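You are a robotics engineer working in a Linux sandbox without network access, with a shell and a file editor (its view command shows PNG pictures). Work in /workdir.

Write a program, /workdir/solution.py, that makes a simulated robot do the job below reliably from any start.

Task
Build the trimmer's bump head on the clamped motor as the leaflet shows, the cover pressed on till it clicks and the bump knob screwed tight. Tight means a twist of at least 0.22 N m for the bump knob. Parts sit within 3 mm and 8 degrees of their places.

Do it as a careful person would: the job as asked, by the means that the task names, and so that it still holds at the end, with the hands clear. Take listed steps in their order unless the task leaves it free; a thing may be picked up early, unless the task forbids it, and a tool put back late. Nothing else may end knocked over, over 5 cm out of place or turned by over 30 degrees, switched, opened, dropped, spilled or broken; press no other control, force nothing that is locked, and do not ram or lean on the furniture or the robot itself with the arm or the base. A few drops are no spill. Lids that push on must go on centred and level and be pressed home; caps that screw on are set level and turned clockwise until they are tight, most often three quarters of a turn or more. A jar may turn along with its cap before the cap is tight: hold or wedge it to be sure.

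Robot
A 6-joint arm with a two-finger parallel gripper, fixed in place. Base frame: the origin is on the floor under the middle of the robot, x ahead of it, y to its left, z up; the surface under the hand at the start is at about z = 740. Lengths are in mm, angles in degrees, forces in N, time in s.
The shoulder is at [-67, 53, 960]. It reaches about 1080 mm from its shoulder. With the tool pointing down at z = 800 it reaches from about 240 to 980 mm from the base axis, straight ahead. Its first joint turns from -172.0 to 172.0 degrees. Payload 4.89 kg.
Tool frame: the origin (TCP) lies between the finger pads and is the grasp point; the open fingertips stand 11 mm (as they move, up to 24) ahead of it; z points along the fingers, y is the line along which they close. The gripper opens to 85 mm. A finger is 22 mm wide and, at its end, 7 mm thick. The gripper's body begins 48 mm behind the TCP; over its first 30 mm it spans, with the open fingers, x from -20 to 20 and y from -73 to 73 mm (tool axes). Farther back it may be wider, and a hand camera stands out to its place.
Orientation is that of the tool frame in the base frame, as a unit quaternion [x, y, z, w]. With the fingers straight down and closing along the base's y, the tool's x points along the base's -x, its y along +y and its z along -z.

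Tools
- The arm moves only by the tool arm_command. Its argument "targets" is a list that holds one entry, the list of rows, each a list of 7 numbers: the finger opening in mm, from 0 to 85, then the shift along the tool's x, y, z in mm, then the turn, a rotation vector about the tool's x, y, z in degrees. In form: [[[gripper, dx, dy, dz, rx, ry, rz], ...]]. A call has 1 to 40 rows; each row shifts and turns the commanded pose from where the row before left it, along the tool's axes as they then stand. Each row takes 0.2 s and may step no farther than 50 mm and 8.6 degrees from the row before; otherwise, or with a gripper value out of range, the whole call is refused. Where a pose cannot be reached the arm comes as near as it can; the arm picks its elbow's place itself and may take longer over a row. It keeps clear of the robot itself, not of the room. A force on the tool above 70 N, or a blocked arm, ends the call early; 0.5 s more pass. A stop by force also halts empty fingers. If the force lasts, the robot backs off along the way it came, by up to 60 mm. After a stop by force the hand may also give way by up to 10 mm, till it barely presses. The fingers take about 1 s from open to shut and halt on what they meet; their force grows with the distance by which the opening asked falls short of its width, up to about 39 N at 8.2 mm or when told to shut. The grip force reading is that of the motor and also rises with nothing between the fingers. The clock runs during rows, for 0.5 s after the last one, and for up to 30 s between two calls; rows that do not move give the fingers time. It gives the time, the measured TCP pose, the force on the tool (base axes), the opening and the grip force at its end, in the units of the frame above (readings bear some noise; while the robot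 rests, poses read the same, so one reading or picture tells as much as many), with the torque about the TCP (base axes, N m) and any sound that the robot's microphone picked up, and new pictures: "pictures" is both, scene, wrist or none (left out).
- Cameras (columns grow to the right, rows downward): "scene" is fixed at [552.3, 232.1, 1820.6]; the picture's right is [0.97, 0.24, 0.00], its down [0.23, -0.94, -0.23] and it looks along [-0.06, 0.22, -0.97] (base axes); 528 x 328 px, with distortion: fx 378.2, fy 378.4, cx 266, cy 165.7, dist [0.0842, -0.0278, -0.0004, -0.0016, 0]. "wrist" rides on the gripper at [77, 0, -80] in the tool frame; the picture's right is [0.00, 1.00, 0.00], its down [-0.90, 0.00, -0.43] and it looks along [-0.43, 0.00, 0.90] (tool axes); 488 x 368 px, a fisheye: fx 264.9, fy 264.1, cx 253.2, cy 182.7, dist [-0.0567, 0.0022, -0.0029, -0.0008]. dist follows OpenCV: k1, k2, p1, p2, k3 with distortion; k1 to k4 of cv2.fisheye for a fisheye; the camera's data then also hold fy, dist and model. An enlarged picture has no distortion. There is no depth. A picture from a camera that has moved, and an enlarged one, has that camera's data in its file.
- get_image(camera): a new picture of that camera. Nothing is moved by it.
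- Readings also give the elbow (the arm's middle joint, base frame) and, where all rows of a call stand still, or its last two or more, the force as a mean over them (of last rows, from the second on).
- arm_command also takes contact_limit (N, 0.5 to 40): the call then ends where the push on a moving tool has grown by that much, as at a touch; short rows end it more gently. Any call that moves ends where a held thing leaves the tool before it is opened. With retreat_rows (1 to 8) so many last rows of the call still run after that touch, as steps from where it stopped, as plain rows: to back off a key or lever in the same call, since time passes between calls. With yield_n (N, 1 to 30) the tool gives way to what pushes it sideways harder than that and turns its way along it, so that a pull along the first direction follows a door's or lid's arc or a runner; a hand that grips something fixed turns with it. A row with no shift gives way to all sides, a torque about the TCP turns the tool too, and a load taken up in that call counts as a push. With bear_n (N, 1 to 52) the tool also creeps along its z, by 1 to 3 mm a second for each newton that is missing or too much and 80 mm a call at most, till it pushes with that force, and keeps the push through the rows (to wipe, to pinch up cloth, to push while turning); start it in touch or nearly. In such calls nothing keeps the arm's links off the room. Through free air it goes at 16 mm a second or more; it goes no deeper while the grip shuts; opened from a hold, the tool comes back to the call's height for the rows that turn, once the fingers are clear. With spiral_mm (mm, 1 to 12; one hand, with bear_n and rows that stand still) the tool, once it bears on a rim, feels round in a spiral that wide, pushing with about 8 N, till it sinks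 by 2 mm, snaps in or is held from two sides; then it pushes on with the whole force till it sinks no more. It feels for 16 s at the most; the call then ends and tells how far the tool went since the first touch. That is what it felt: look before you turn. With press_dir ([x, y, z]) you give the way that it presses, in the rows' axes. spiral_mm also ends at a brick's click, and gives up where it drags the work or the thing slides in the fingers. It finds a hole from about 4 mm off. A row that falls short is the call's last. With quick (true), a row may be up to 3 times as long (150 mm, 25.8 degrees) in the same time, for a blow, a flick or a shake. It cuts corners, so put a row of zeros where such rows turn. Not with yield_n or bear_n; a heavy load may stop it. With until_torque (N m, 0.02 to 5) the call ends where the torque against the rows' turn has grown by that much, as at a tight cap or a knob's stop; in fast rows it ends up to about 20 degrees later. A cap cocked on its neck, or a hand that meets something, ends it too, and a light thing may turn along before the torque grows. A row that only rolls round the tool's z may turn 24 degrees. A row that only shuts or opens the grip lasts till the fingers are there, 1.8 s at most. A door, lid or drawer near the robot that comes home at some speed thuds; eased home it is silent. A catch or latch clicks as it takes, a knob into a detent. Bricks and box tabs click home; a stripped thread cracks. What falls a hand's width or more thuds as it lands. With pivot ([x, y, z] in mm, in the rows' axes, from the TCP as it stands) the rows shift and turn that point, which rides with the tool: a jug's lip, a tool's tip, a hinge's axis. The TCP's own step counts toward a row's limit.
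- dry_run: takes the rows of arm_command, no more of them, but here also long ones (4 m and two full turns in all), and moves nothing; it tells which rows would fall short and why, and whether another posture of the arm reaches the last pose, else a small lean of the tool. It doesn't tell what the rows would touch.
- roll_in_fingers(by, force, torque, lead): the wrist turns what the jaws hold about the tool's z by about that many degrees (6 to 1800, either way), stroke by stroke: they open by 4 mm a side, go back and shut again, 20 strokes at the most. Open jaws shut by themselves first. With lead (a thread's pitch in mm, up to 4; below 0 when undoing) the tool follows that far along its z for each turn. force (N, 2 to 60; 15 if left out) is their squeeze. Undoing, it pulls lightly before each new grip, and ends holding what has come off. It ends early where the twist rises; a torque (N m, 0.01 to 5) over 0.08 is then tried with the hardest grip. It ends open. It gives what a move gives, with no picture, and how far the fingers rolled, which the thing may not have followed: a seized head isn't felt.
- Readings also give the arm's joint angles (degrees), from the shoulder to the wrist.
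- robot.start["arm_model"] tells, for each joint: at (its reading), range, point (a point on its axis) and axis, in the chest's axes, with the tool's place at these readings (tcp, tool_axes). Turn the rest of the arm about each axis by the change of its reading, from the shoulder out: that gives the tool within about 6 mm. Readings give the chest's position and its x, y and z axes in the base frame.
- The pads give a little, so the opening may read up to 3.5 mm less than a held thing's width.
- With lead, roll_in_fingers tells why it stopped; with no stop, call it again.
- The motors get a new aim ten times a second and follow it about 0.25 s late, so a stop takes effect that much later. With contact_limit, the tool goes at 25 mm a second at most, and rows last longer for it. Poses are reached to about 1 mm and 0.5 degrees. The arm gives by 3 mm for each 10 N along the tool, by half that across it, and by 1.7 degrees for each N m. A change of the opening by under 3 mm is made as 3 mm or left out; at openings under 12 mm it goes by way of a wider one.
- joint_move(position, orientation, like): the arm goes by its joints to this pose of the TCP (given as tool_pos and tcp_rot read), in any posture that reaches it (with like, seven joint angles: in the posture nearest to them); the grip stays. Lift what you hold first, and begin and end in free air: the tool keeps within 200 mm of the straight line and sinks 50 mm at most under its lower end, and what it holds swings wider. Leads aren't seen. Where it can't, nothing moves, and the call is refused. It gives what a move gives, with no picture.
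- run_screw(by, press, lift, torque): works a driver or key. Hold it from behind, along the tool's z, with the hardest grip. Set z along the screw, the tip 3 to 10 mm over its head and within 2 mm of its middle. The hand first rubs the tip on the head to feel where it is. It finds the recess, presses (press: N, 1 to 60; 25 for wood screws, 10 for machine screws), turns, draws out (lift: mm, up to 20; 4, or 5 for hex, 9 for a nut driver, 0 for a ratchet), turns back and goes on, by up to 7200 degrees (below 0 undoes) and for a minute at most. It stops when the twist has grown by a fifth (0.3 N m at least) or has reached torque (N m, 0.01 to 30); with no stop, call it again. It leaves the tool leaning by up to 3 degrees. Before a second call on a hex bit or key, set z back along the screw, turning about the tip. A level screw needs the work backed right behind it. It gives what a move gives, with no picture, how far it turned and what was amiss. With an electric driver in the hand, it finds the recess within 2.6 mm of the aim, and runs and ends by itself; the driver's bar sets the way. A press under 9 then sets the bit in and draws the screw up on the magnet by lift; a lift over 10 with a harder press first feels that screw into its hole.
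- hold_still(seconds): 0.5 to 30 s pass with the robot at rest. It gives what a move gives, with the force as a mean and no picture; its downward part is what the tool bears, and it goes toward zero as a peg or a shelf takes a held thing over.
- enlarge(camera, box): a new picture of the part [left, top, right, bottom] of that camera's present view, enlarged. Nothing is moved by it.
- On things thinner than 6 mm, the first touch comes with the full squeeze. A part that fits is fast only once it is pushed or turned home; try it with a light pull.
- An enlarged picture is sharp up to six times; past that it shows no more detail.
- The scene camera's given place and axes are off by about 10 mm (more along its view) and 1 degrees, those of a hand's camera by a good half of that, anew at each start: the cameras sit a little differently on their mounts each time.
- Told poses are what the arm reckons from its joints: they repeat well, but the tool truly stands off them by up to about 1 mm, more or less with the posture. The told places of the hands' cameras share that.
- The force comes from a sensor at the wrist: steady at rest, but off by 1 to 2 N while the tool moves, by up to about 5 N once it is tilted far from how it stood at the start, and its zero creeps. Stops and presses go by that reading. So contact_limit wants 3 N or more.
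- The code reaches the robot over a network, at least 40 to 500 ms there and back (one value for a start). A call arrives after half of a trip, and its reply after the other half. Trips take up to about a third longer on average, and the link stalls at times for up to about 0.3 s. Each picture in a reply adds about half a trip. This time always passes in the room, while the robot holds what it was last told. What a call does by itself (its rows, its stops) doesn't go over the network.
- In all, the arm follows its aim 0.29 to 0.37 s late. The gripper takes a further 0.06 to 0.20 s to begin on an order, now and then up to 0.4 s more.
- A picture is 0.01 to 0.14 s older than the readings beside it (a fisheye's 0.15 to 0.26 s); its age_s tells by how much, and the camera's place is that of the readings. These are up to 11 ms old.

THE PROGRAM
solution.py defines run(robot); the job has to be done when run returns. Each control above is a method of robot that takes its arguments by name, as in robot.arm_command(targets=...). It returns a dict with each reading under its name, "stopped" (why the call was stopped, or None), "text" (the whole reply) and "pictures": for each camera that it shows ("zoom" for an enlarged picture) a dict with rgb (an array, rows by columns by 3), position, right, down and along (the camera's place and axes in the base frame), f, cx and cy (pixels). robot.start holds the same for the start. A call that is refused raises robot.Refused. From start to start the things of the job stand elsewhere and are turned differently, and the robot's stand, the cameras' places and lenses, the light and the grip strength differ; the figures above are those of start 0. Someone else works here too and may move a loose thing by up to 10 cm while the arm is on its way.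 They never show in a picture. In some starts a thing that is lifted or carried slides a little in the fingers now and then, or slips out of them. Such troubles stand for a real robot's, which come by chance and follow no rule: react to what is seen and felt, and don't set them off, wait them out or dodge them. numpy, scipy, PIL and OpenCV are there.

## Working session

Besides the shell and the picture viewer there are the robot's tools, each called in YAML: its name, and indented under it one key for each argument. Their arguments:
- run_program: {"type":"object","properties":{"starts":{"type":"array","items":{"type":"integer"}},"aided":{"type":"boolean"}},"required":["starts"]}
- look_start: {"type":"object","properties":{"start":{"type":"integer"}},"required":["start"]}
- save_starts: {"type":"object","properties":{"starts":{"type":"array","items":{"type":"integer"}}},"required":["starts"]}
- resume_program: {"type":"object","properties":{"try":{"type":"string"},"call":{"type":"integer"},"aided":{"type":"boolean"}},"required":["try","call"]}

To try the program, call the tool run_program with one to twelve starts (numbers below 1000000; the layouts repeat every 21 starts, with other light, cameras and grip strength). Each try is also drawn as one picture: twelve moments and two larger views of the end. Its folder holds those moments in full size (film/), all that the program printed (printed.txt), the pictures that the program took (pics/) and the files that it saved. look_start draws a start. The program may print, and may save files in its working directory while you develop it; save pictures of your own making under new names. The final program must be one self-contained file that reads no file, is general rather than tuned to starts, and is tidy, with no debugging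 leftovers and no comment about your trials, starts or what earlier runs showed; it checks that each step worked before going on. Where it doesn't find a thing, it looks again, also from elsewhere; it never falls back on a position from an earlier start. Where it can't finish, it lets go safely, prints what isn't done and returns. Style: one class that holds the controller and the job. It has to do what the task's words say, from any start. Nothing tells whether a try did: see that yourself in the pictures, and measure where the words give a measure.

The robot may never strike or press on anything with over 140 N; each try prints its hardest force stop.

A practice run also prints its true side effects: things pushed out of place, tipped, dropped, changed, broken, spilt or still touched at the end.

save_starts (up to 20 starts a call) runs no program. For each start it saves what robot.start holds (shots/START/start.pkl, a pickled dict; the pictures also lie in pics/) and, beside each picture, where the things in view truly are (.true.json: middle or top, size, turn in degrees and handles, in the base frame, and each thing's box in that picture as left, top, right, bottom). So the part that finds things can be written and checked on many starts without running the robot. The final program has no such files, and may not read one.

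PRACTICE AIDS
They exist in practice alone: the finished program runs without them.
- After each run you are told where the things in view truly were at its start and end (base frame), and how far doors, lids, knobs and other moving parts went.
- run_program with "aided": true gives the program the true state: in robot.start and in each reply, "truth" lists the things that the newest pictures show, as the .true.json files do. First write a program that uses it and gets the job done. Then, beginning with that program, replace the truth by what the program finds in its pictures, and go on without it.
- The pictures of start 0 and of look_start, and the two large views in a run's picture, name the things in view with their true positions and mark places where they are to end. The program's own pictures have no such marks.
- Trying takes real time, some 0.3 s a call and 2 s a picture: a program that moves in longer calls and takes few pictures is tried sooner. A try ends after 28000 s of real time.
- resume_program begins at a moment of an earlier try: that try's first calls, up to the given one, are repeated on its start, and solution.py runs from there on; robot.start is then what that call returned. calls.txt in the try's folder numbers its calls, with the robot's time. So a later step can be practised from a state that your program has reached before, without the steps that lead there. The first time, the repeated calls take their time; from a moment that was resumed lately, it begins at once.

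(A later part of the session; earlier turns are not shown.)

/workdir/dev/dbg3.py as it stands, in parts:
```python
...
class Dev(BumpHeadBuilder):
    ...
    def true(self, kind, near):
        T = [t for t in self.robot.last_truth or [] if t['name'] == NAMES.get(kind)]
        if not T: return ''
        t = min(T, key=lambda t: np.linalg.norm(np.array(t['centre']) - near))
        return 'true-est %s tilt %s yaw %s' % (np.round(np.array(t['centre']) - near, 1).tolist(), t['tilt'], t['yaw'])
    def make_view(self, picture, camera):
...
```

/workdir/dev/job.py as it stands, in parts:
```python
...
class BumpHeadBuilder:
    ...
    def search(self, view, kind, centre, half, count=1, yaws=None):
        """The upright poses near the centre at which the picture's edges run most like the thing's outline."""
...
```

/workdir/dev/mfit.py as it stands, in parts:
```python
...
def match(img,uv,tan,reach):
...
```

```bash
cd /workdir; head -c 1500 runs/033_start124/printed.txt; echo; python3 - <<'E'
import re
from collections import defaultdict
M=defaultdict(list)
for l in open('runs/033_start124/printed.txt'):
    if l.startswith('R '): print(l.strip())
    m=re.match(r'(\d+) (-?1) (-?\d+) side (\S+) (.*)',l)
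    if not m: continue
    r=re.search(r'fall short: row (\d+).*?\(row \d+: (.{12})',m[5])
    M[m[1],m[2]].append('%s:%s'%(m[3],'ok' if not r else '%d%s'%((int(r[1])-2)*5,'B' if 'arm' in r[2] else 'j'+r[2][6])))
for k,v in M.items(): print(k,' '.join(v))
E
```

```text
{'at': [87.11, 10.8, 0.0, 80.2, 91.04, 90.02, 87.09], 'range': [[-170.0, 170.0], [-95.0, 112.0], [0.0, 0.0], [2.0, 164.0], [-66.0, 273.0], [-170.0, 170.0], [-175.0, 175.0]], 'point': [[60.0, 0.0, 0.0], [-77.8, 7.0, 0.0], [-77.8, 7.0, 0.0], [57.0, 79.9, 417.5], [76.8, 471.3, 410.7], [-50.1, 477.7, 410.7], [-45.0, 577.7, 310.8]], 'axis': [[0.0, 0.0, 1.0], [-0.9987, 0.0504, 0.0], [0.0, 0.0, 0.0], [-0.9987, 0.0504, 0.0], [0.9987, -0.0504, 0.0], [-0.0504, -0.9987, -0.0008], [0.0004, 0.0008, -1.0]], 'slides': [False, False, False, False, False, False, False], 'tcp': [-44.9, 577.8, 168.7], 'tool_axes': [[-1.0, -0.0005, -0.0004], [-0.0005, 1.0, 0.0008], [0.0004, 0.0008, -1.0]]}
{'joint angles': [87.1, 10.8, 0.0, 80.2, 91.0, 90.0, 87.1]}
R 520 {'joint angles': [35.0, 3.1, 0.0, 102.0, 105.2, 89.9, -15.2], "joints allow a turn about the tool's z of": [190.0, -160.0]}
520 1 -135 side 0.70 every row is in reach
520 1 -120 side 0.86 every row is in reach
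520 1 -105 side 0.96 every row is in reach
520 1 -90 side 1.00 every row is in reach
520 1 -75 side 0.96 every row is in reach
520 1 -60 side 0.86 every row is in reach
520 1 -45 side 0.70 every row is in reach
520 1 -30 side 0.50 every row is in reach
520 1 -15 side 0.26 every row is in reach
520 1 0 side -0.00 every row is in reach
520 1 15 side -0.26 every row is in reach
520 1 30 side -0.50 every row is in reach
520 1 45 side -0.70 every row is in reach
520 1 60 side -0.86 every row is in reach
520 1 75 side -0.96 every row is in reach
R 520 {'joint angles': [35.0, 3.1, 0.0, 102.0, 105.2, 89.9, -15.2], "joints allow a turn about the tool's z of": [190.0, -160.0]}
R 700 {'joint angles': [39.0, 28.0, 0.0, 70.0, 97.9, 90.2, -10.7], "joints allow a turn about the tool's z of": [180.0, -160.0]}
R 820 {'joint angles': [40.6, 48.7, 0.0, 35.1, 83.8, 89.8, -9.6], "joints allow a turn about the tool's z of": [180.0, -160.0]}
('520', '1') -135:ok -120:ok -105:ok -90:ok -75:ok -60:ok -45:ok -30:ok -15:ok 0:ok 15:ok 30:ok 45:ok 60:ok 75:ok 90:ok 105:65B 120:75B 135:85B
('520', '-1') -135:ok -120:ok -105:ok -90:ok -75:65B -60:75B -45:85B -30:85j4 -15:80j4 0:75j4 15:80j4 30:ok 45:ok 60:ok 75:ok 90:ok 105:ok 120:ok 135:ok
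('700', '1') -135:ok -120:ok -105:ok -90:ok -75:ok -60:ok -45:70j3 -30:65j3 -15:60j3 0:55j3 15:60j3 30:65j3 45:75j3 60:ok 75:ok 90:ok 105:65B 120:85B 135:ok
('700', '-1') -135:75j3 -120:ok -105:ok -90:ok -75:65B -60:85B -45:ok -30:ok -15:ok 0:ok 15:ok 30:ok 45:ok 60:ok 75:ok 90:ok 105:ok 120:ok 135:70j3
('820', '1') -135:ok -120:ok -105:ok -90:ok -75:65j3 -60:45j3 -45:35j3 -30:30j3 -15:30j3 0:30j3 15:30j3 30:30j3 45:40j3 60:50j3 75:75j3 90:ok 105:65B 120:ok 135:ok
('820', '-1') -135:40j3 -120:50j3 -105:75j3 -90:ok -75:65B -60:ok -45:ok -30:ok -15:ok 0:ok 15:ok 30:ok 45:ok 60:ok 75:ok 90:ok 105:65j3 120:45j3 135:35j3
```

```bash
cd /workdir; for s in 117 120 123 126 127; do echo "== $s"; grep -v "> None" runs/032_start$s/log.txt | tac | sed '/DROP eyelet/q' | tac | sed 's/ *| z.*//; s/  */ /g; s/true-est/e/; s/moved/mv/; s/\.0\([],]\)/\1/g' | grep -v "note take_stock" | cut -d' ' -f3- | cut -c1-130 | head -17; done
```

```text
== 117
#99 DROP eyelet d 22
#102 LANDED eyelet v28 r 157 z 8 tilt 0 [-104. 117.]
#102 LANDED eyelet v28 r 33 z 60 tilt 90 [ 13. -31.]
#128 note examine eyelet v49 m 1.72 tilt 88 [411, 595, 801] e [1.2, -0.2, -0.6] tilt 90 yaw -173.0
#128 grip eyelet twist 137 lean -38 room 0.8 proper False
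#132 sight eyelet v50 m 0.43 mv [-18.6, -5.1, 0] tilt 88 e [19.8, 4.9, -0.7] tilt 90 yaw -173.0
#132 sight -> False
#132 pick -> False
#157 note examine eyelet v70 m 1.72 tilt 89 [410, 595, 801] e [1.6, -0.4, -0.6] tilt 90 yaw -173.0
#157 grip eyelet twist -42 lean 30 room 0.2 proper False
#161 sight eyelet v71 m 1.69 mv [1.4, 1.3, -0] tilt 87 e [0.2, -1.6, -0.6] tilt 90 yaw -173.0
#161 grip eyelet twist 50 lean -43 room -1.6 proper False
['stopped in row 4: touch'] [415.4, 584.2, 836.2] F [-0.1, 2.7, 1.1] gap 29.2
#168 pick -> False
#193 note examine eyelet v92 m 1.79 tilt 89 [412, 594, 801] e [1.9, -0.5, -0.6] tilt 90 yaw -167.0
#193 grip eyelet twist -41 lean 29 room 1.6 proper False
#197 sight eyelet v93 m 1.73 mv [1.1, 0.4, -0] tilt 87 e [0.8, -0.9, -0.5] tilt 90 yaw -167.0
== 120
#96 DROP eyelet d 30
#99 LANDED eyelet v28 r 152 z 9 tilt 0 [-60. 139.]
#99 LANDED eyelet v28 r 25 z 64 tilt 0 [ 7. -24.]
#106 note examine eyelet v33 m 1.41 tilt 90 [706, 655, 748] e [2.5, 0.4, 0.5] tilt 0 yaw -142.0
#106 grip eyelet twist -8 lean -9 room 6.0 proper False
#110 sight eyelet v34 m 1.59 mv [1.5, 1, 0.1] tilt 90 e [1, -0.6, 0.4] tilt 0 yaw -142.0
#110 grip eyelet twist -7 lean -8 room 5.7 proper False
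#113 sight eyelet v35 m 1.87 mv [0.3, 0.3, -0.2] tilt 0 e [0.6, -0.8, 0.6] tilt 0 yaw -142.0
['stopped in row 20: touch'] [510.9, 653, 771.2] F [0.3, -0.1, 0.9] gap 16.7
#134 sight eyelet v36 m 1.84 mv [-0.2, 0.4, 0] tilt 0 e [0.6, -0.2, 0.8] tilt 0 yaw -120.0
#136 sight eyelet v37 m 1.85 mv [-0.3, 0.2, 0] tilt 0 e [0.9, -0.3, 0.8] tilt 0 yaw -120.0
#148 measure_held eyelet v38 m 1.51 mv [0.8, 1, 0.7] tilt 0 e [0.7, -0.7, 1] tilt 0 yaw -44.0
['stopped in row 28: touch'] [686.1, 480.2, 830.4] F [0.6, 0.1, 1.3] gap 12.1
#151 measure_held eyelet v39 m 1.26 mv [0.2, 0.3, -0.4] tilt 1 e [0.6, -1, 0.6] tilt 0 yaw -45.0
#151 lowered eyelet True [-1.0 -0.4 -0.9 | -0.1 0.6 0.1]
#156 inspect eyelet v40 m 1.64 mv [0.5, 1.1, 0.1] tilt 1 e [-0, -1.4, 1.7] tilt 0 yaw -45.0
#156 RESULT eyelet ok
== 123
#87 DROP eyelet d 55
#90 LANDED eyelet v28 r 119 z 8 tilt 0 [-106. 53.]
#90 LANDED eyelet v28 r 30 z 60 tilt 90 [-2. 29.]
#135 note examine eyelet v65 m 1.41 tilt 90 [673, 467, 801] e [0.1, -0.6, -0.6] tilt 90 yaw -133.0
#135 grip eyelet twist 36 lean -40 room -1.0 proper False
#139 sight eyelet v66 m 1.69 mv [-0.3, -0.8, -0] tilt 91 e [0.4, 0.3, -0.6] tilt 90 yaw -133.0
#139 grip eyelet twist 36 lean -40 room -1.1 proper False
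#141 sight eyelet v67 m 1.01 mv [-0.6, -1.7, -0.3] tilt 92 e [1, 1.9, -1.3] tilt 87 yaw 37.0
['stopped in row 5: touch'] [670.5, 457.2, 836.6] F [-0.9, -1.8, -0.1] gap 29.5
#145 pick -> False
#189 note examine eyelet v104 m 1.47 tilt 90 [673, 467, 801] e [-0.2, -1, -0.6] tilt 90 yaw 78.0
#189 grip eyelet twist 36 lean -40 room -1.0 proper False
#193 sight eyelet v105 m 1.57 mv [0.2, -1.2, -0.1] tilt 89 e [-0.4, 0.2, -0.5] tilt 90 yaw 78.0
#193 grip eyelet twist -56 lean -51 room -1.6 proper False
['stopped in row 2: touch'] [662.3, 469.1, 869] F [1.2, 2.9, 3.1] gap 30.5
#242 note examine eyelet v142 m 1.38 tilt 90 [673, 467, 801] e [-0.4, -0.5, -0.6] tilt 90 yaw 78.0
#263 note examine eyelet v161 m 1.67 tilt 90 [673, 468, 801] e [0, -2, -0.7] tilt 90 yaw 78.0
== 126
#97 DROP eyelet d 45
#100 LANDED eyelet v28 r 33 z 61 tilt 90 [-28. 17.]
#100 LANDED eyelet v28 r 294 z 9 tilt 0 [-241. 167.]
#124 note examine eyelet v46 m 1.69 tilt 91 [643, 473, 800] e [1.8, 0.6, 0.2] tilt 90 yaw 110.0
#124 grip eyelet twist -23 lean -41 room 0.9 proper False
#128 sight eyelet v47 m 0.27 mv [17.5, -17.3, -0] tilt 90 e [-15.7, 17.9, 0.2] tilt 90 yaw 110.0
#128 sight -> False
#128 pick -> False
#151 note examine eyelet v65 m 1.68 tilt 91 [643, 473, 800] e [1.7, 0.6, 0.2] tilt 90 yaw 110.0
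#151 grip eyelet twist -23 lean -41 room 0.8 proper False
#155 sight eyelet v66 m 0.34 mv [16.5, -15.7, 0] tilt 90 e [-14.8, 16.3, 0.2] tilt 90 yaw 110.0
#155 sight -> False
#155 pick -> False
#178 note examine eyelet v84 m 1.66 tilt 91 [643, 474, 800] e [1.8, 0.4, 0.2] tilt 90 yaw 110.0
#178 grip eyelet twist -23 lean -41 room 0.9 proper False
#182 sight eyelet v85 m 0.32 mv [16.5, -15.1, -0.1] tilt 92 e [-14.7, 15.5, 0.3] tilt 90 yaw 110.0
#182 sight -> False
== 127
#221 DROP eyelet d 11
#224 LANDED eyelet v61 r 44 z 70 tilt 0 [44. -0.]
#224 LANDED eyelet v61 r 22 z 63 tilt 111 [-21. -4.]
#248 note examine eyelet v79 m 1.14 tilt 87 [602, 561, 801] e [-0.7, -1, 2.4] tilt 111 yaw 130.0
#249 note examine eyelet v80 m 1.12 tilt 93 [602, 561, 801] e [-0.7, -1.1, 2.4] tilt 111 yaw 130.0
#292 note examine eyelet v119 m 1.12 tilt 83 [601, 560, 801] e [0.4, 0.3, 2.4] tilt 111 yaw 130.0
#293 note examine eyelet v120 m 1.14 tilt 91 [601, 560, 801] e [-0.1, -0.2, 2.3] tilt 111 yaw 130.0
#455 RESULT eyelet FAILED RuntimeError('the eyelet was not found')
```

```bash
cd /workdir && cp dev/job_v6_final12of12.py solution.py && wc -l solution.py dev/job.py && sed -n 1,330p dev/job.py
```

```text
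  1197 solution.py
  1218 dev/job.py
  2415 total
"""Builds the trimmer's bump head on the clamped motor.

Lengths are in mm and angles in degrees. Poses are 4 x 4 matrices in the base frame. A part's own frame has its
origin in the middle of its underside; the motor's lies on the table under the shaft, with y along the pole.
"""
from contextlib import suppress
from itertools import product

import cv2
import numpy as np
from scipy.spatial import cKDTree
from scipy.spatial.distance import cdist
from scipy.spatial.transform import Rotation

TABLE = 740.0
SHAFT_TIP = 117.0
TALLEST_PART, BOX_HEIGHT = 46.0, 80.0
TRAVEL = TABLE + SHAFT_TIP + 40.0
FINGER_REACH = ([0, 15, 25, 35, 45, 55, 70, 85], [24.3, 24.3, 24.0, 23.0, 21.8, 20.2, 16.3, 11.0])
WRIST_BACK, WRIST_LINK, WRIST_SIDE, WRIST_RADIUS, ARM_REACH = 242.0, 100.0, 134.0, 62.0, 806.0
ELBOW_ROOM = 510.0
KNOB_PITCH, KNOB_SNUG, KNOB_TIGHT = 1.25, 0.33, 0.45
# the merit that a match needs where the part should be, upright on the open table, and to end the search for a better one
EXPECTED, ON_TABLE, CERTAIN = 0.75, 1.05, 1.5

# tips: height of the fingertips on the part; width: opening that holds it; wide: opening on the way to it;
# tint: the way in which its red, green and blue differ from the table's; stray: merit needed where it may have fallen
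PARTS = dict(
    cover=dict(radius=52.6, height=19.0, tips=9.5, width=49.0, wide=62.0, tint=(1, 1, 1), stray=1.25),
    housing=dict(radius=47.5, height=36.0, tips=23.0, width=5.2, wide=20.0, tint=(-1, -1, 0), stray=1.25),
    spool=dict(radius=38.0, height=46.0, tips=27.0, width=36.8, wide=52.0, tint=(-1, -1, 0), stray=1.25),
    knob=dict(radius=23.0, height=25.0, tips=4.0, width=45.8, wide=58.0, tint=(1, -1, 0), stray=1.0),
    eyelet=dict(radius=10.5, height=16.5, tips=7.0, width=12.0, wide=24.0, tint=(0, 0, 0), stray=1.3),
    collar=dict(radius=12.0, height=8.0, tips=1.5, width=23.9, wide=36.0, tint=(0, 1, -1), stray=1.25),
    spring=dict(radius=9.6, height=21.5, tips=8.0, width=19.6, wide=32.0, tint=(0, -1, 1), stray=0.9),
)
# where a fallen part is taken (distance from its axis, height and width), and the tilt from which it safely rights itself
FALLEN = dict(cover=(35, 5, 35.0, 70), spool=(0, 11, 75.5, 30), knob=(0, 9, 45.8, 30),
              eyelet=(0, 8, 12.0, 20), collar=(0, 4, 23.9, 30), spring=(0, 11, 19.6, 20))
# the small parts are the same either way up
SMALL = ('eyelet', 'collar', 'spring')
# the leaflet's order, with each part's place in the motor's frame
STEPS = [('housing', (0, 0, 50)), ('eyelet', (45.3, 0, 61)), ('eyelet', (-45.3, 0, 61)), ('spring', (0, 0, 59)),
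         ('collar', (0, 0, 81)), ('spool', (0, 0, 55)), ('cover', (0, 0, 80)), ('knob', (0, 0, 101))]


class BumpHeadBuilder:
    def __init__(self, robot):
        self.robot = robot
        self.state = start = robot.start
        self.opening = 85.0
        self.shapes = self.make_shapes()
        self.fisheye = start['pictures']['wrist']
        self.lens = self.inv(self.tool) @ self.camera_frame(self.fisheye)
        self.mounts = dict(wrist=np.eye(4), scene=np.eye(4))
        self.shoulder = np.add(start['chest position'], start['arm_model']['point'][0])
        self.table = TABLE
        self.motor = self.leaflet = self.clutter = self.held = None
        self.loose, self.built, self.trail, self.vain = [], [], [], []

    # ---------------------------------------------------------------- frames

    inv = staticmethod(np.linalg.inv)

    @staticmethod
    def frame(pos=(0, 0, 0), turn=(0, 0, 0)):
        T = np.eye(4)
        T[:3, :3] = Rotation.from_rotvec(np.radians(np.array(turn, float))).as_matrix()
        T[:3, 3] = pos
        return T

    @staticmethod
    def apply(T, points):
        return np.asarray(points, float) @ T[:3, :3].T + T[:3, 3]

    @staticmethod
    def turn_of(T):
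        return np.degrees(Rotation.from_matrix(T[:3, :3]).as_rotvec())

    @staticmethod
    def wrap(angle, period=360.0):
        return (angle + period / 2) % period - period / 2

    @staticmethod
    def apart(A, B):
        return float(np.hypot(*(A - B)[:2, 3]))

    @staticmethod
    def tilt_of(axis):
        """The rotation vector that takes straight up to this axis."""
        side = np.hypot(axis[0], axis[1])
        return np.degrees(np.arctan2(side, axis[2])) * np.array([-axis[1], axis[0], 0]) / (side + 1e-12)

    def yaw_of(self, T):
        return np.degrees(np.arctan2(T[1, 0], T[0, 0]))

    def bearing(self, point):
        return np.degrees(np.arctan2(point[1] - self.shoulder[1], point[0] - self.shoulder[0]))

    def upright(self, point, heading):
        return self.frame(point, (0, 0, heading)) @ self.frame(turn=(0, 180, 0))

    def raised(self, T, height):
        return self.frame((0, 0, height)) @ T

    def along(self, T, way, height):
        return self.frame(way * height / way[2]) @ T

    def middle(self, kind, pose):
        return self.apply(pose, (0, 0, PARTS[kind]['height'] / 2))

    def hull(self, kind, pose):
        return self.apply(pose, self.shapes[kind]['hull'])

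    def resting(self, kind, place, pose):
        """The pose moved so that the part, turned as it is, lies with its middle over the place."""
        return self.frame(np.subtract(place, (*self.middle(kind, pose)[:2], self.hull(kind, pose)[:, 2].min()))) @ pose

    def turned(self, kind, pose, turns):
        """The pose turned about the plumb line through the part's middle, as far as that shows."""
        if not self.shapes[kind]['period'] and abs(pose[2, 2]) > 0.98:
            return [pose]
        middle = self.middle(kind, pose)
        return [self.frame(middle, (0, 0, turn)) @ self.frame(-middle) @ pose for turn in turns]

    def alike(self, kind, pose):
        """The poses in which the part looks and fits just as in this one."""
        ends = [pose] + [pose @ self.frame((0, 0, PARTS[kind]['height']), (180, 0, 0))] * (kind in SMALL)
        return [end @ self.frame(turn=(0, 0, turn)) for end in ends for turn in range(0, 360, self.shapes[kind]['period'] or 10)]

    def twist(self, T):
        """How far a tool pose is turned about its own axis from facing away from the robot."""
        level = self.frame(turn=-self.tilt_of(-T[:3, 2])) @ T
        return self.wrap(self.yaw_of(level) + 180 - self.bearing(T[:3, 3]))

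    @property
    def tool(self):
        T = self.frame(self.state['tool_pos'])
        T[:3, :3] = Rotation.from_quat(self.state['tcp_rot']).as_matrix()
        return T

    # ---------------------------------------------------------------- shapes

    @staticmethod
    def arc(radius, z, count, start=0.0, stop=360.0):
        t = np.radians(start + (stop - start) * (np.arange(count) + 0.5) / count)
        return np.c_[radius * np.cos(t), radius * np.sin(t), 0 * t + z, -np.sin(t), np.cos(t), 0 * t]

    @staticmethod
    def line(a, b, count):
        a, b = np.array(a, float), np.array(b, float)
        share = (np.arange(count)[:, None] + 1) / (count + 1)
        return np.c_[a + share * (b - a), np.tile((b - a) / np.linalg.norm(b - a), (count, 1))]

    def make_shapes(self):
        """Edge points with their tangents, and solids (tubes and boxes), of everything that is looked for."""
        arc, line = self.arc, self.line

        def mirrored(*edges):
            return np.vstack([np.vstack(edges) * np.tile((x, y, 1), 2) for x in (1, -1) for y in (1, -1)])

        def rectangle(x, y, z, count):
            return mirrored(line((0, y, z), (x, y, z), count), line((x, 0, z), (x, y, z), count))

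        def ribs(radius, z):
            t = np.radians(np.arange(0, 361, 7.5))
            r = radius - 1.55 * np.abs(np.sin(6 * t))
            corners = np.c_[r * np.cos(t), r * np.sin(t), 0 * t + z]
            return np.vstack([line(a, b, 1) for a, b in zip(corners, corners[1:])])

        def shape(top, lower=(), rough=(), under=(), limbs=(), tubes=(), boxes=(), period=0):
            hull = [arc(tube[1], z, 36)[:, :3] for tube in tubes for z in tube[2:]]
            hull += [[(x, y, z) for x in box[:2] for y in box[2:4] for z in box[4:]] for box in boxes]
            return dict(outline=np.vstack([*top, *rough]), edges=np.vstack([*top, *lower]), under=under,
                        hull=np.vstack(hull), limbs=limbs, tubes=tubes, boxes=boxes, period=period)

        slant = np.tan(np.radians(30))
        eyelet = [(-6, -2.5, -8.5, 8.5, 0, 16.5), (2.5, 6, -8.5, 8.5, 0, 16.5), (-3, 3, -5.4, 5.4, 0, 16.5)]
        bores = [arc(2.6, x, 16)[:, (2, 0, 1, 5, 3, 4)] + (0, 0, 8.25, 0, 0, 0) for x in (-6, 6)]
        return dict(
            motor=shape([rectangle(69.7, 49.6, 4.1, 18)],
                        [rectangle(7, 5.25, 57.2, 3), arc(4.97, 95.1, 20), arc(3.96, 115.3, 24), arc(2.96, 117, 20)],
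                        rough=[arc(38, 24, 60, 115, 425)] + [line((x, 45, 28), (x, 150, 28), 30) for x in (-13, 13)],
                        limbs=[(4.97, 60, 94, 14), (3.92, 97, 114, 8)],
                        tubes=[(-1, 37, 0, 43), (-1, 30, 0, 49), (-1, 4.97, 0, 95.1), (-1, 3.92, 0, 115.3), (-1, 2.96, 0, 117)],
                        boxes=[(-69.7, 69.7, -49.6, 49.6, 0, 4.1), (-7, 7, -5.25, 5.25, 0, 57.2), (-14, 14, 0, 150, 12, 42),
                               (-24, 24, 110, 142, 0, 32)], period=360),
            leaflet=shape([line((-210, 0, 1), (210, 0, 1), 60)]
                          + [line((x, z * slant - 12, z), (x, z * slant + 12, z), 5) for x in (-210, 210) for z in (20, 55, 90, 125)],
                          boxes=[(-212, 212, z * slant - 2, 195, 0, z + 10) for z in range(0, 260, 10)], period=360),
            housing=shape([mirrored(arc(47.5, 36, 16, 19, 90), arc(44, 36, 16, 19, 90),
                                    line((43.6, 6.2, 36), (47, 6.2, 36), 3), line((47, 6.2, 36), (47, 13, 36), 4)),
                           arc(12.5, 9, 28), rectangle(7.45, 5.7, 9, 4)],
                          [arc(47.5, 0, 48), mirrored(*[line((x, 6.2, 12), (x, 6.2, 36), 6) for x in (43.6, 47)])],
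                          tubes=[(-1, 47.5, 0, 5), (-1, 12.5, 0, 9), (44, 47.5, 0, 36)], period=180),
            eyelet=shape([mirrored(line((6, 0, 16.5), (6, 8.5, 16.5), 7), line((2.5, 8.5, 16.5), (6, 8.5, 16.5), 4),
                                   line((2.5, 5.4, 16.5), (2.5, 8.5, 16.5), 3), line((0, 5.4, 16.5), (2.5, 5.4, 16.5), 2))],
                         [mirrored(line((6, 8.5, 0), (6, 8.5, 16.5), 8), line((2.5, 8.5, 0), (2.5, 8.5, 16.5), 8),
                                   line((6, 0, 0), (6, 8.5, 0), 3), line((2.5, 8.5, 0), (6, 8.5, 0), 3))],
                         under=[mirrored(line((2.5, 0, 0), (2.5, 8.5, 0), 4), line((2.5, 0, 16.5), (2.5, 5.4, 16.5), 3),
                                         line((0, 5.4, 0), (2.5, 5.4, 0), 2)), *bores], boxes=eyelet, period=180),
            web=shape([mirrored(*[line((0, 5.4, z), (2.2, 5.4, z), 6) for z in (0, 16.5)])], boxes=eyelet),
            spring=shape([arc(9.6, 21.1, 40), arc(8.2, 21.1, 40)], [arc(9.6, 0.4, 40)], under=[arc(9.6, z, 24) for z in (5, 9, 13, 17)],
                         limbs=[(9.6, 1, 21, 8)], tubes=[(8.2, 9.6, 0, 21.1)]),
            collar=shape([arc(12, 8, 48), arc(5.5, 8, 32)], [arc(12, 0, 48), arc(5.5, 0, 32)], limbs=[(12, 0, 8, 4)],
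                         tubes=[(5.5, 12, 0, 8)]),
            spool=shape([arc(38, 24, 72), arc(19, 45, 40), arc(5.5, 46, 24)], [arc(38, 0, 60), arc(19, 24.1, 40)],
                        under=[arc(13.5, 0, 32), arc(38, 12, 48)], limbs=[(19, 24, 45, 6), (38, 0, 24, 6)],
                        tubes=[(5.5, 38, 0, 24), (5.5, 19, 0, 45)]),
            cover=shape([arc(52.6, 6.6, 72), arc(24, 19, 48), arc(20.4, 19, 48)], [arc(52.6, 0.4, 72), arc(24, 8.2, 48)],
                        under=[arc(49.7, 0, 72), arc(21.3, 4.5, 48)],
                        tubes=[(49.7, 52.6, 0, 6.6), (20.4, 52.6, 4.5, 6.6), (20.4, 24, 5, 19)]),
            knob=shape([arc(20.1, 21.4, 72)], [ribs(24, 2)], under=[arc(21, 0, 48), arc(4.5, 0, 16), ribs(24, 15)],
                       limbs=[(23.8, 2, 15, 3)], tubes=[(-1, 20, 0, 21.4), (-1, 22.35, 0, 15)], period=30),
        )

    @staticmethod
    def reach(gap):
        """How far the fingertips stand ahead of the TCP."""
        return float(np.interp(gap, *FINGER_REACH))

    def fingers(self, gap):
        tip, inner = self.reach(gap), gap / 2
        boxes = [(-12, 12, inner, inner + 8.5, tip - 40, tip + 0.5), (-14, 14, inner + 2, inner + 35, -60, tip - 30)]
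        return dict(tubes=(), boxes=boxes + [(a, b, -d, -c, e, f) for a, b, c, d, e, f in boxes])

    def hand_points(self, gap):
        """Points on the fingers, the gripper's body and its camera, in the tool's frame."""
        tip, inner = self.reach(gap), gap / 2
        slabs = [(-x, x, side * inner, side * (inner + y), tip - back) for side in (-1, 1)
                 for back, x, y in ((0, 11, 7), (18, 11, 8), (34, 11, 15), (42, 14, 25), (50, 20, 31))]
        slabs += [(-20, 20, -54 - inner / 2.2, 54 + inner / 2.2, -48), (-20, 20, -61 - inner / 3.5, 61 + inner / 3.5, -62),
                  (-38, 38, -45, 45, -76), (55, 100, -25, 25, -66), (40, 110, -25, 25, -90), (-48, 48, -48, 48, -150)]
        return np.array([(x, y, z) for x0, x1, y0, y1, z in slabs for pitch in [4 if z > -10 else 9]
                         for x in np.linspace(x0, x1, int((x1 - x0) / pitch) + 2)
                         for y in np.linspace(y0, y1, int(abs(y1 - y0) / pitch) + 2)])

    # ---------------------------------------------------------------- room and reach

    def things(self):
        fixed = [(kind, pose) for kind, pose in (('motor', self.motor), ('leaflet', self.leaflet)) if pose is not None]
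        return fixed + [(part['kind'], part['pose']) for part in self.built + self.loose]

    def head(self):
        return [('motor', self.motor)] + [(part['kind'], part['pose']) for part in self.built]

    def room(self, points):
        """The distance of each point from the nearest known thing; only the housing counts as hollow."""
        room = np.full(len(points), 200.0)
        for kind, pose in self.things():
            x, y, z = self.apply(self.inv(pose), points).T
            r = np.hypot(x, y)
            for inner, outer, _, top in self.shapes[kind]['tubes']:
                room = np.minimum(room, np.max([inner - r if inner > 30 else -z, r - outer, z - top, -z], axis=0))
            for x0, x1, y0, y1, _, top in self.shapes[kind]['boxes']:
                room = np.minimum(room, np.max([x0 - x, x - x1, y0 - y, y - y1, z - top, -z], axis=0))
        if self.clutter is not None:
            beside = self.clutter.query(points[:, :2], distance_upper_bound=200)[0] - 8
            room = np.minimum(room, np.maximum(beside, points[:, 2] - TABLE - BOX_HEIGHT))
        return room

    def wrist(self, T):
        """The wrist's three joints for a tool pose, and how far the arm has to stretch to the first of them."""
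        last = T[:3, 3] - WRIST_BACK * T[:3, 2]
        angle = np.radians(self.bearing(last)) - np.arcsin(min(1.0, WRIST_SIDE / np.hypot(*(last - self.shoulder)[:2])))
        side = np.array([-np.sin(angle), np.cos(angle), 0])
        link = np.cross(T[:3, 2], side)
        middle = last - WRIST_LINK * link / np.linalg.norm(link)
        first = middle - WRIST_SIDE * side
        return np.array([first, middle, last]), np.linalg.norm(first - self.shoulder)

    def reachable(self, T, hand):
        """Whether the arm can take this pose and rise from it, with hand and wrist off the table."""
        joints, stretch = self.wrist(T)
        stretch = max(stretch, self.wrist(self.raised(T, max(0.0, TRAVEL - T[2, 3])))[1])
        if stretch > ARM_REACH or joints[:, 2].min() < TABLE + WRIST_RADIUS + 12 or abs(self.twist(T)) > 140:
            return False
        return bool((self.apply(T, hand)[:, 2] > self.table + np.where(hand[:, 2] > 0, 0.5, 7.0)).all())

    def clearance(self, T, hand):
        room = self.room(np.vstack([self.wrist(T)[0], self.apply(T, hand)]))
        return min(room[:3].min() - WRIST_RADIUS, room[3:].min())

    # ---------------------------------------------------------------- motion

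    def send(self, rows, **options):
        rows = [[self.opening] + [float(v) for v in row] for row in rows]
        for first in range(0, len(rows), 40):
            self.state = self.robot.arm_command(targets=[rows[first:first + 40]], **options)
            if self.held and not self.holding():
                self.trail.append((self.tool @ self.held['in_hand'])[:3, 3])
                self.held = None
                raise InterruptedError('the part slipped out of the fingers')
            if self.state['stopped']:
                break
        return self.state['stopped']

    def path(self, start, goal, step=40.0):
        """Poses on the direct way, kept off the robot's body and turning so that the last joint stays in its range."""
        ends = np.array([start[:3, 3], goal[:3, 3]]) - self.shoulder
        nearest = min(ELBOW_ROOM, *np.hypot(ends[:, 0], ends[:, 1]))

        def points(count):
            line = np.linspace(*ends, count + 1)
            line[:, :2] *= np.maximum(1, nearest / np.hypot(line[:, :1], line[:, 1:2]))
            return self.shoulder + line

        tilts = [self.tilt_of(-T[:3, 2]) for T in (start, goal)]
        heading = self.bearing(start[:3, 3]) + self.twist(start)
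        spin = self.twist(goal) - self.twist(start) + self.wrap(self.bearing(goal[:3, 3]) - self.bearing(start[:3, 3]))
        length = 40 * np.linalg.norm(np.diff(points(40), axis=0), axis=1).max()
        count = int(max(length / step, (abs(spin) + np.linalg.norm(tilts[1] - tilts[0])) / 8.2)) + 1
        return [self.frame(point, tilts[0] + share * (tilts[1] - tilts[0])) @ self.upright((0, 0, 0), heading + share * spin)
                for point, share in zip(points(count), np.linspace(0, 1, count + 1))]

    def follow(self, path, **options):
        steps = [self.inv(a) @ b for a, b in zip(path, path[1:])]
        return self.send([[*s[:3, 3], *self.turn_of(s)] for s in steps], **options)

    def move(self, goal, step=40.0, **options):
        return self.follow(self.path(self.tool, goal, step), **options)

    def lift(self, height, step=40.0, **options):
        return self.move(self.raised(self.tool, height), step, **options)

    def route(self, goal):
        """Poses up from here and over everything that stands between here and the goal; loads go slowly and low."""
        points, step = self.hand_points(self.state['finger_gap']), 40.0
        if self.held:
            points, step = np.vstack([points, self.hull(self.held['kind'], self.held['in_hand'])]), 20.0
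```

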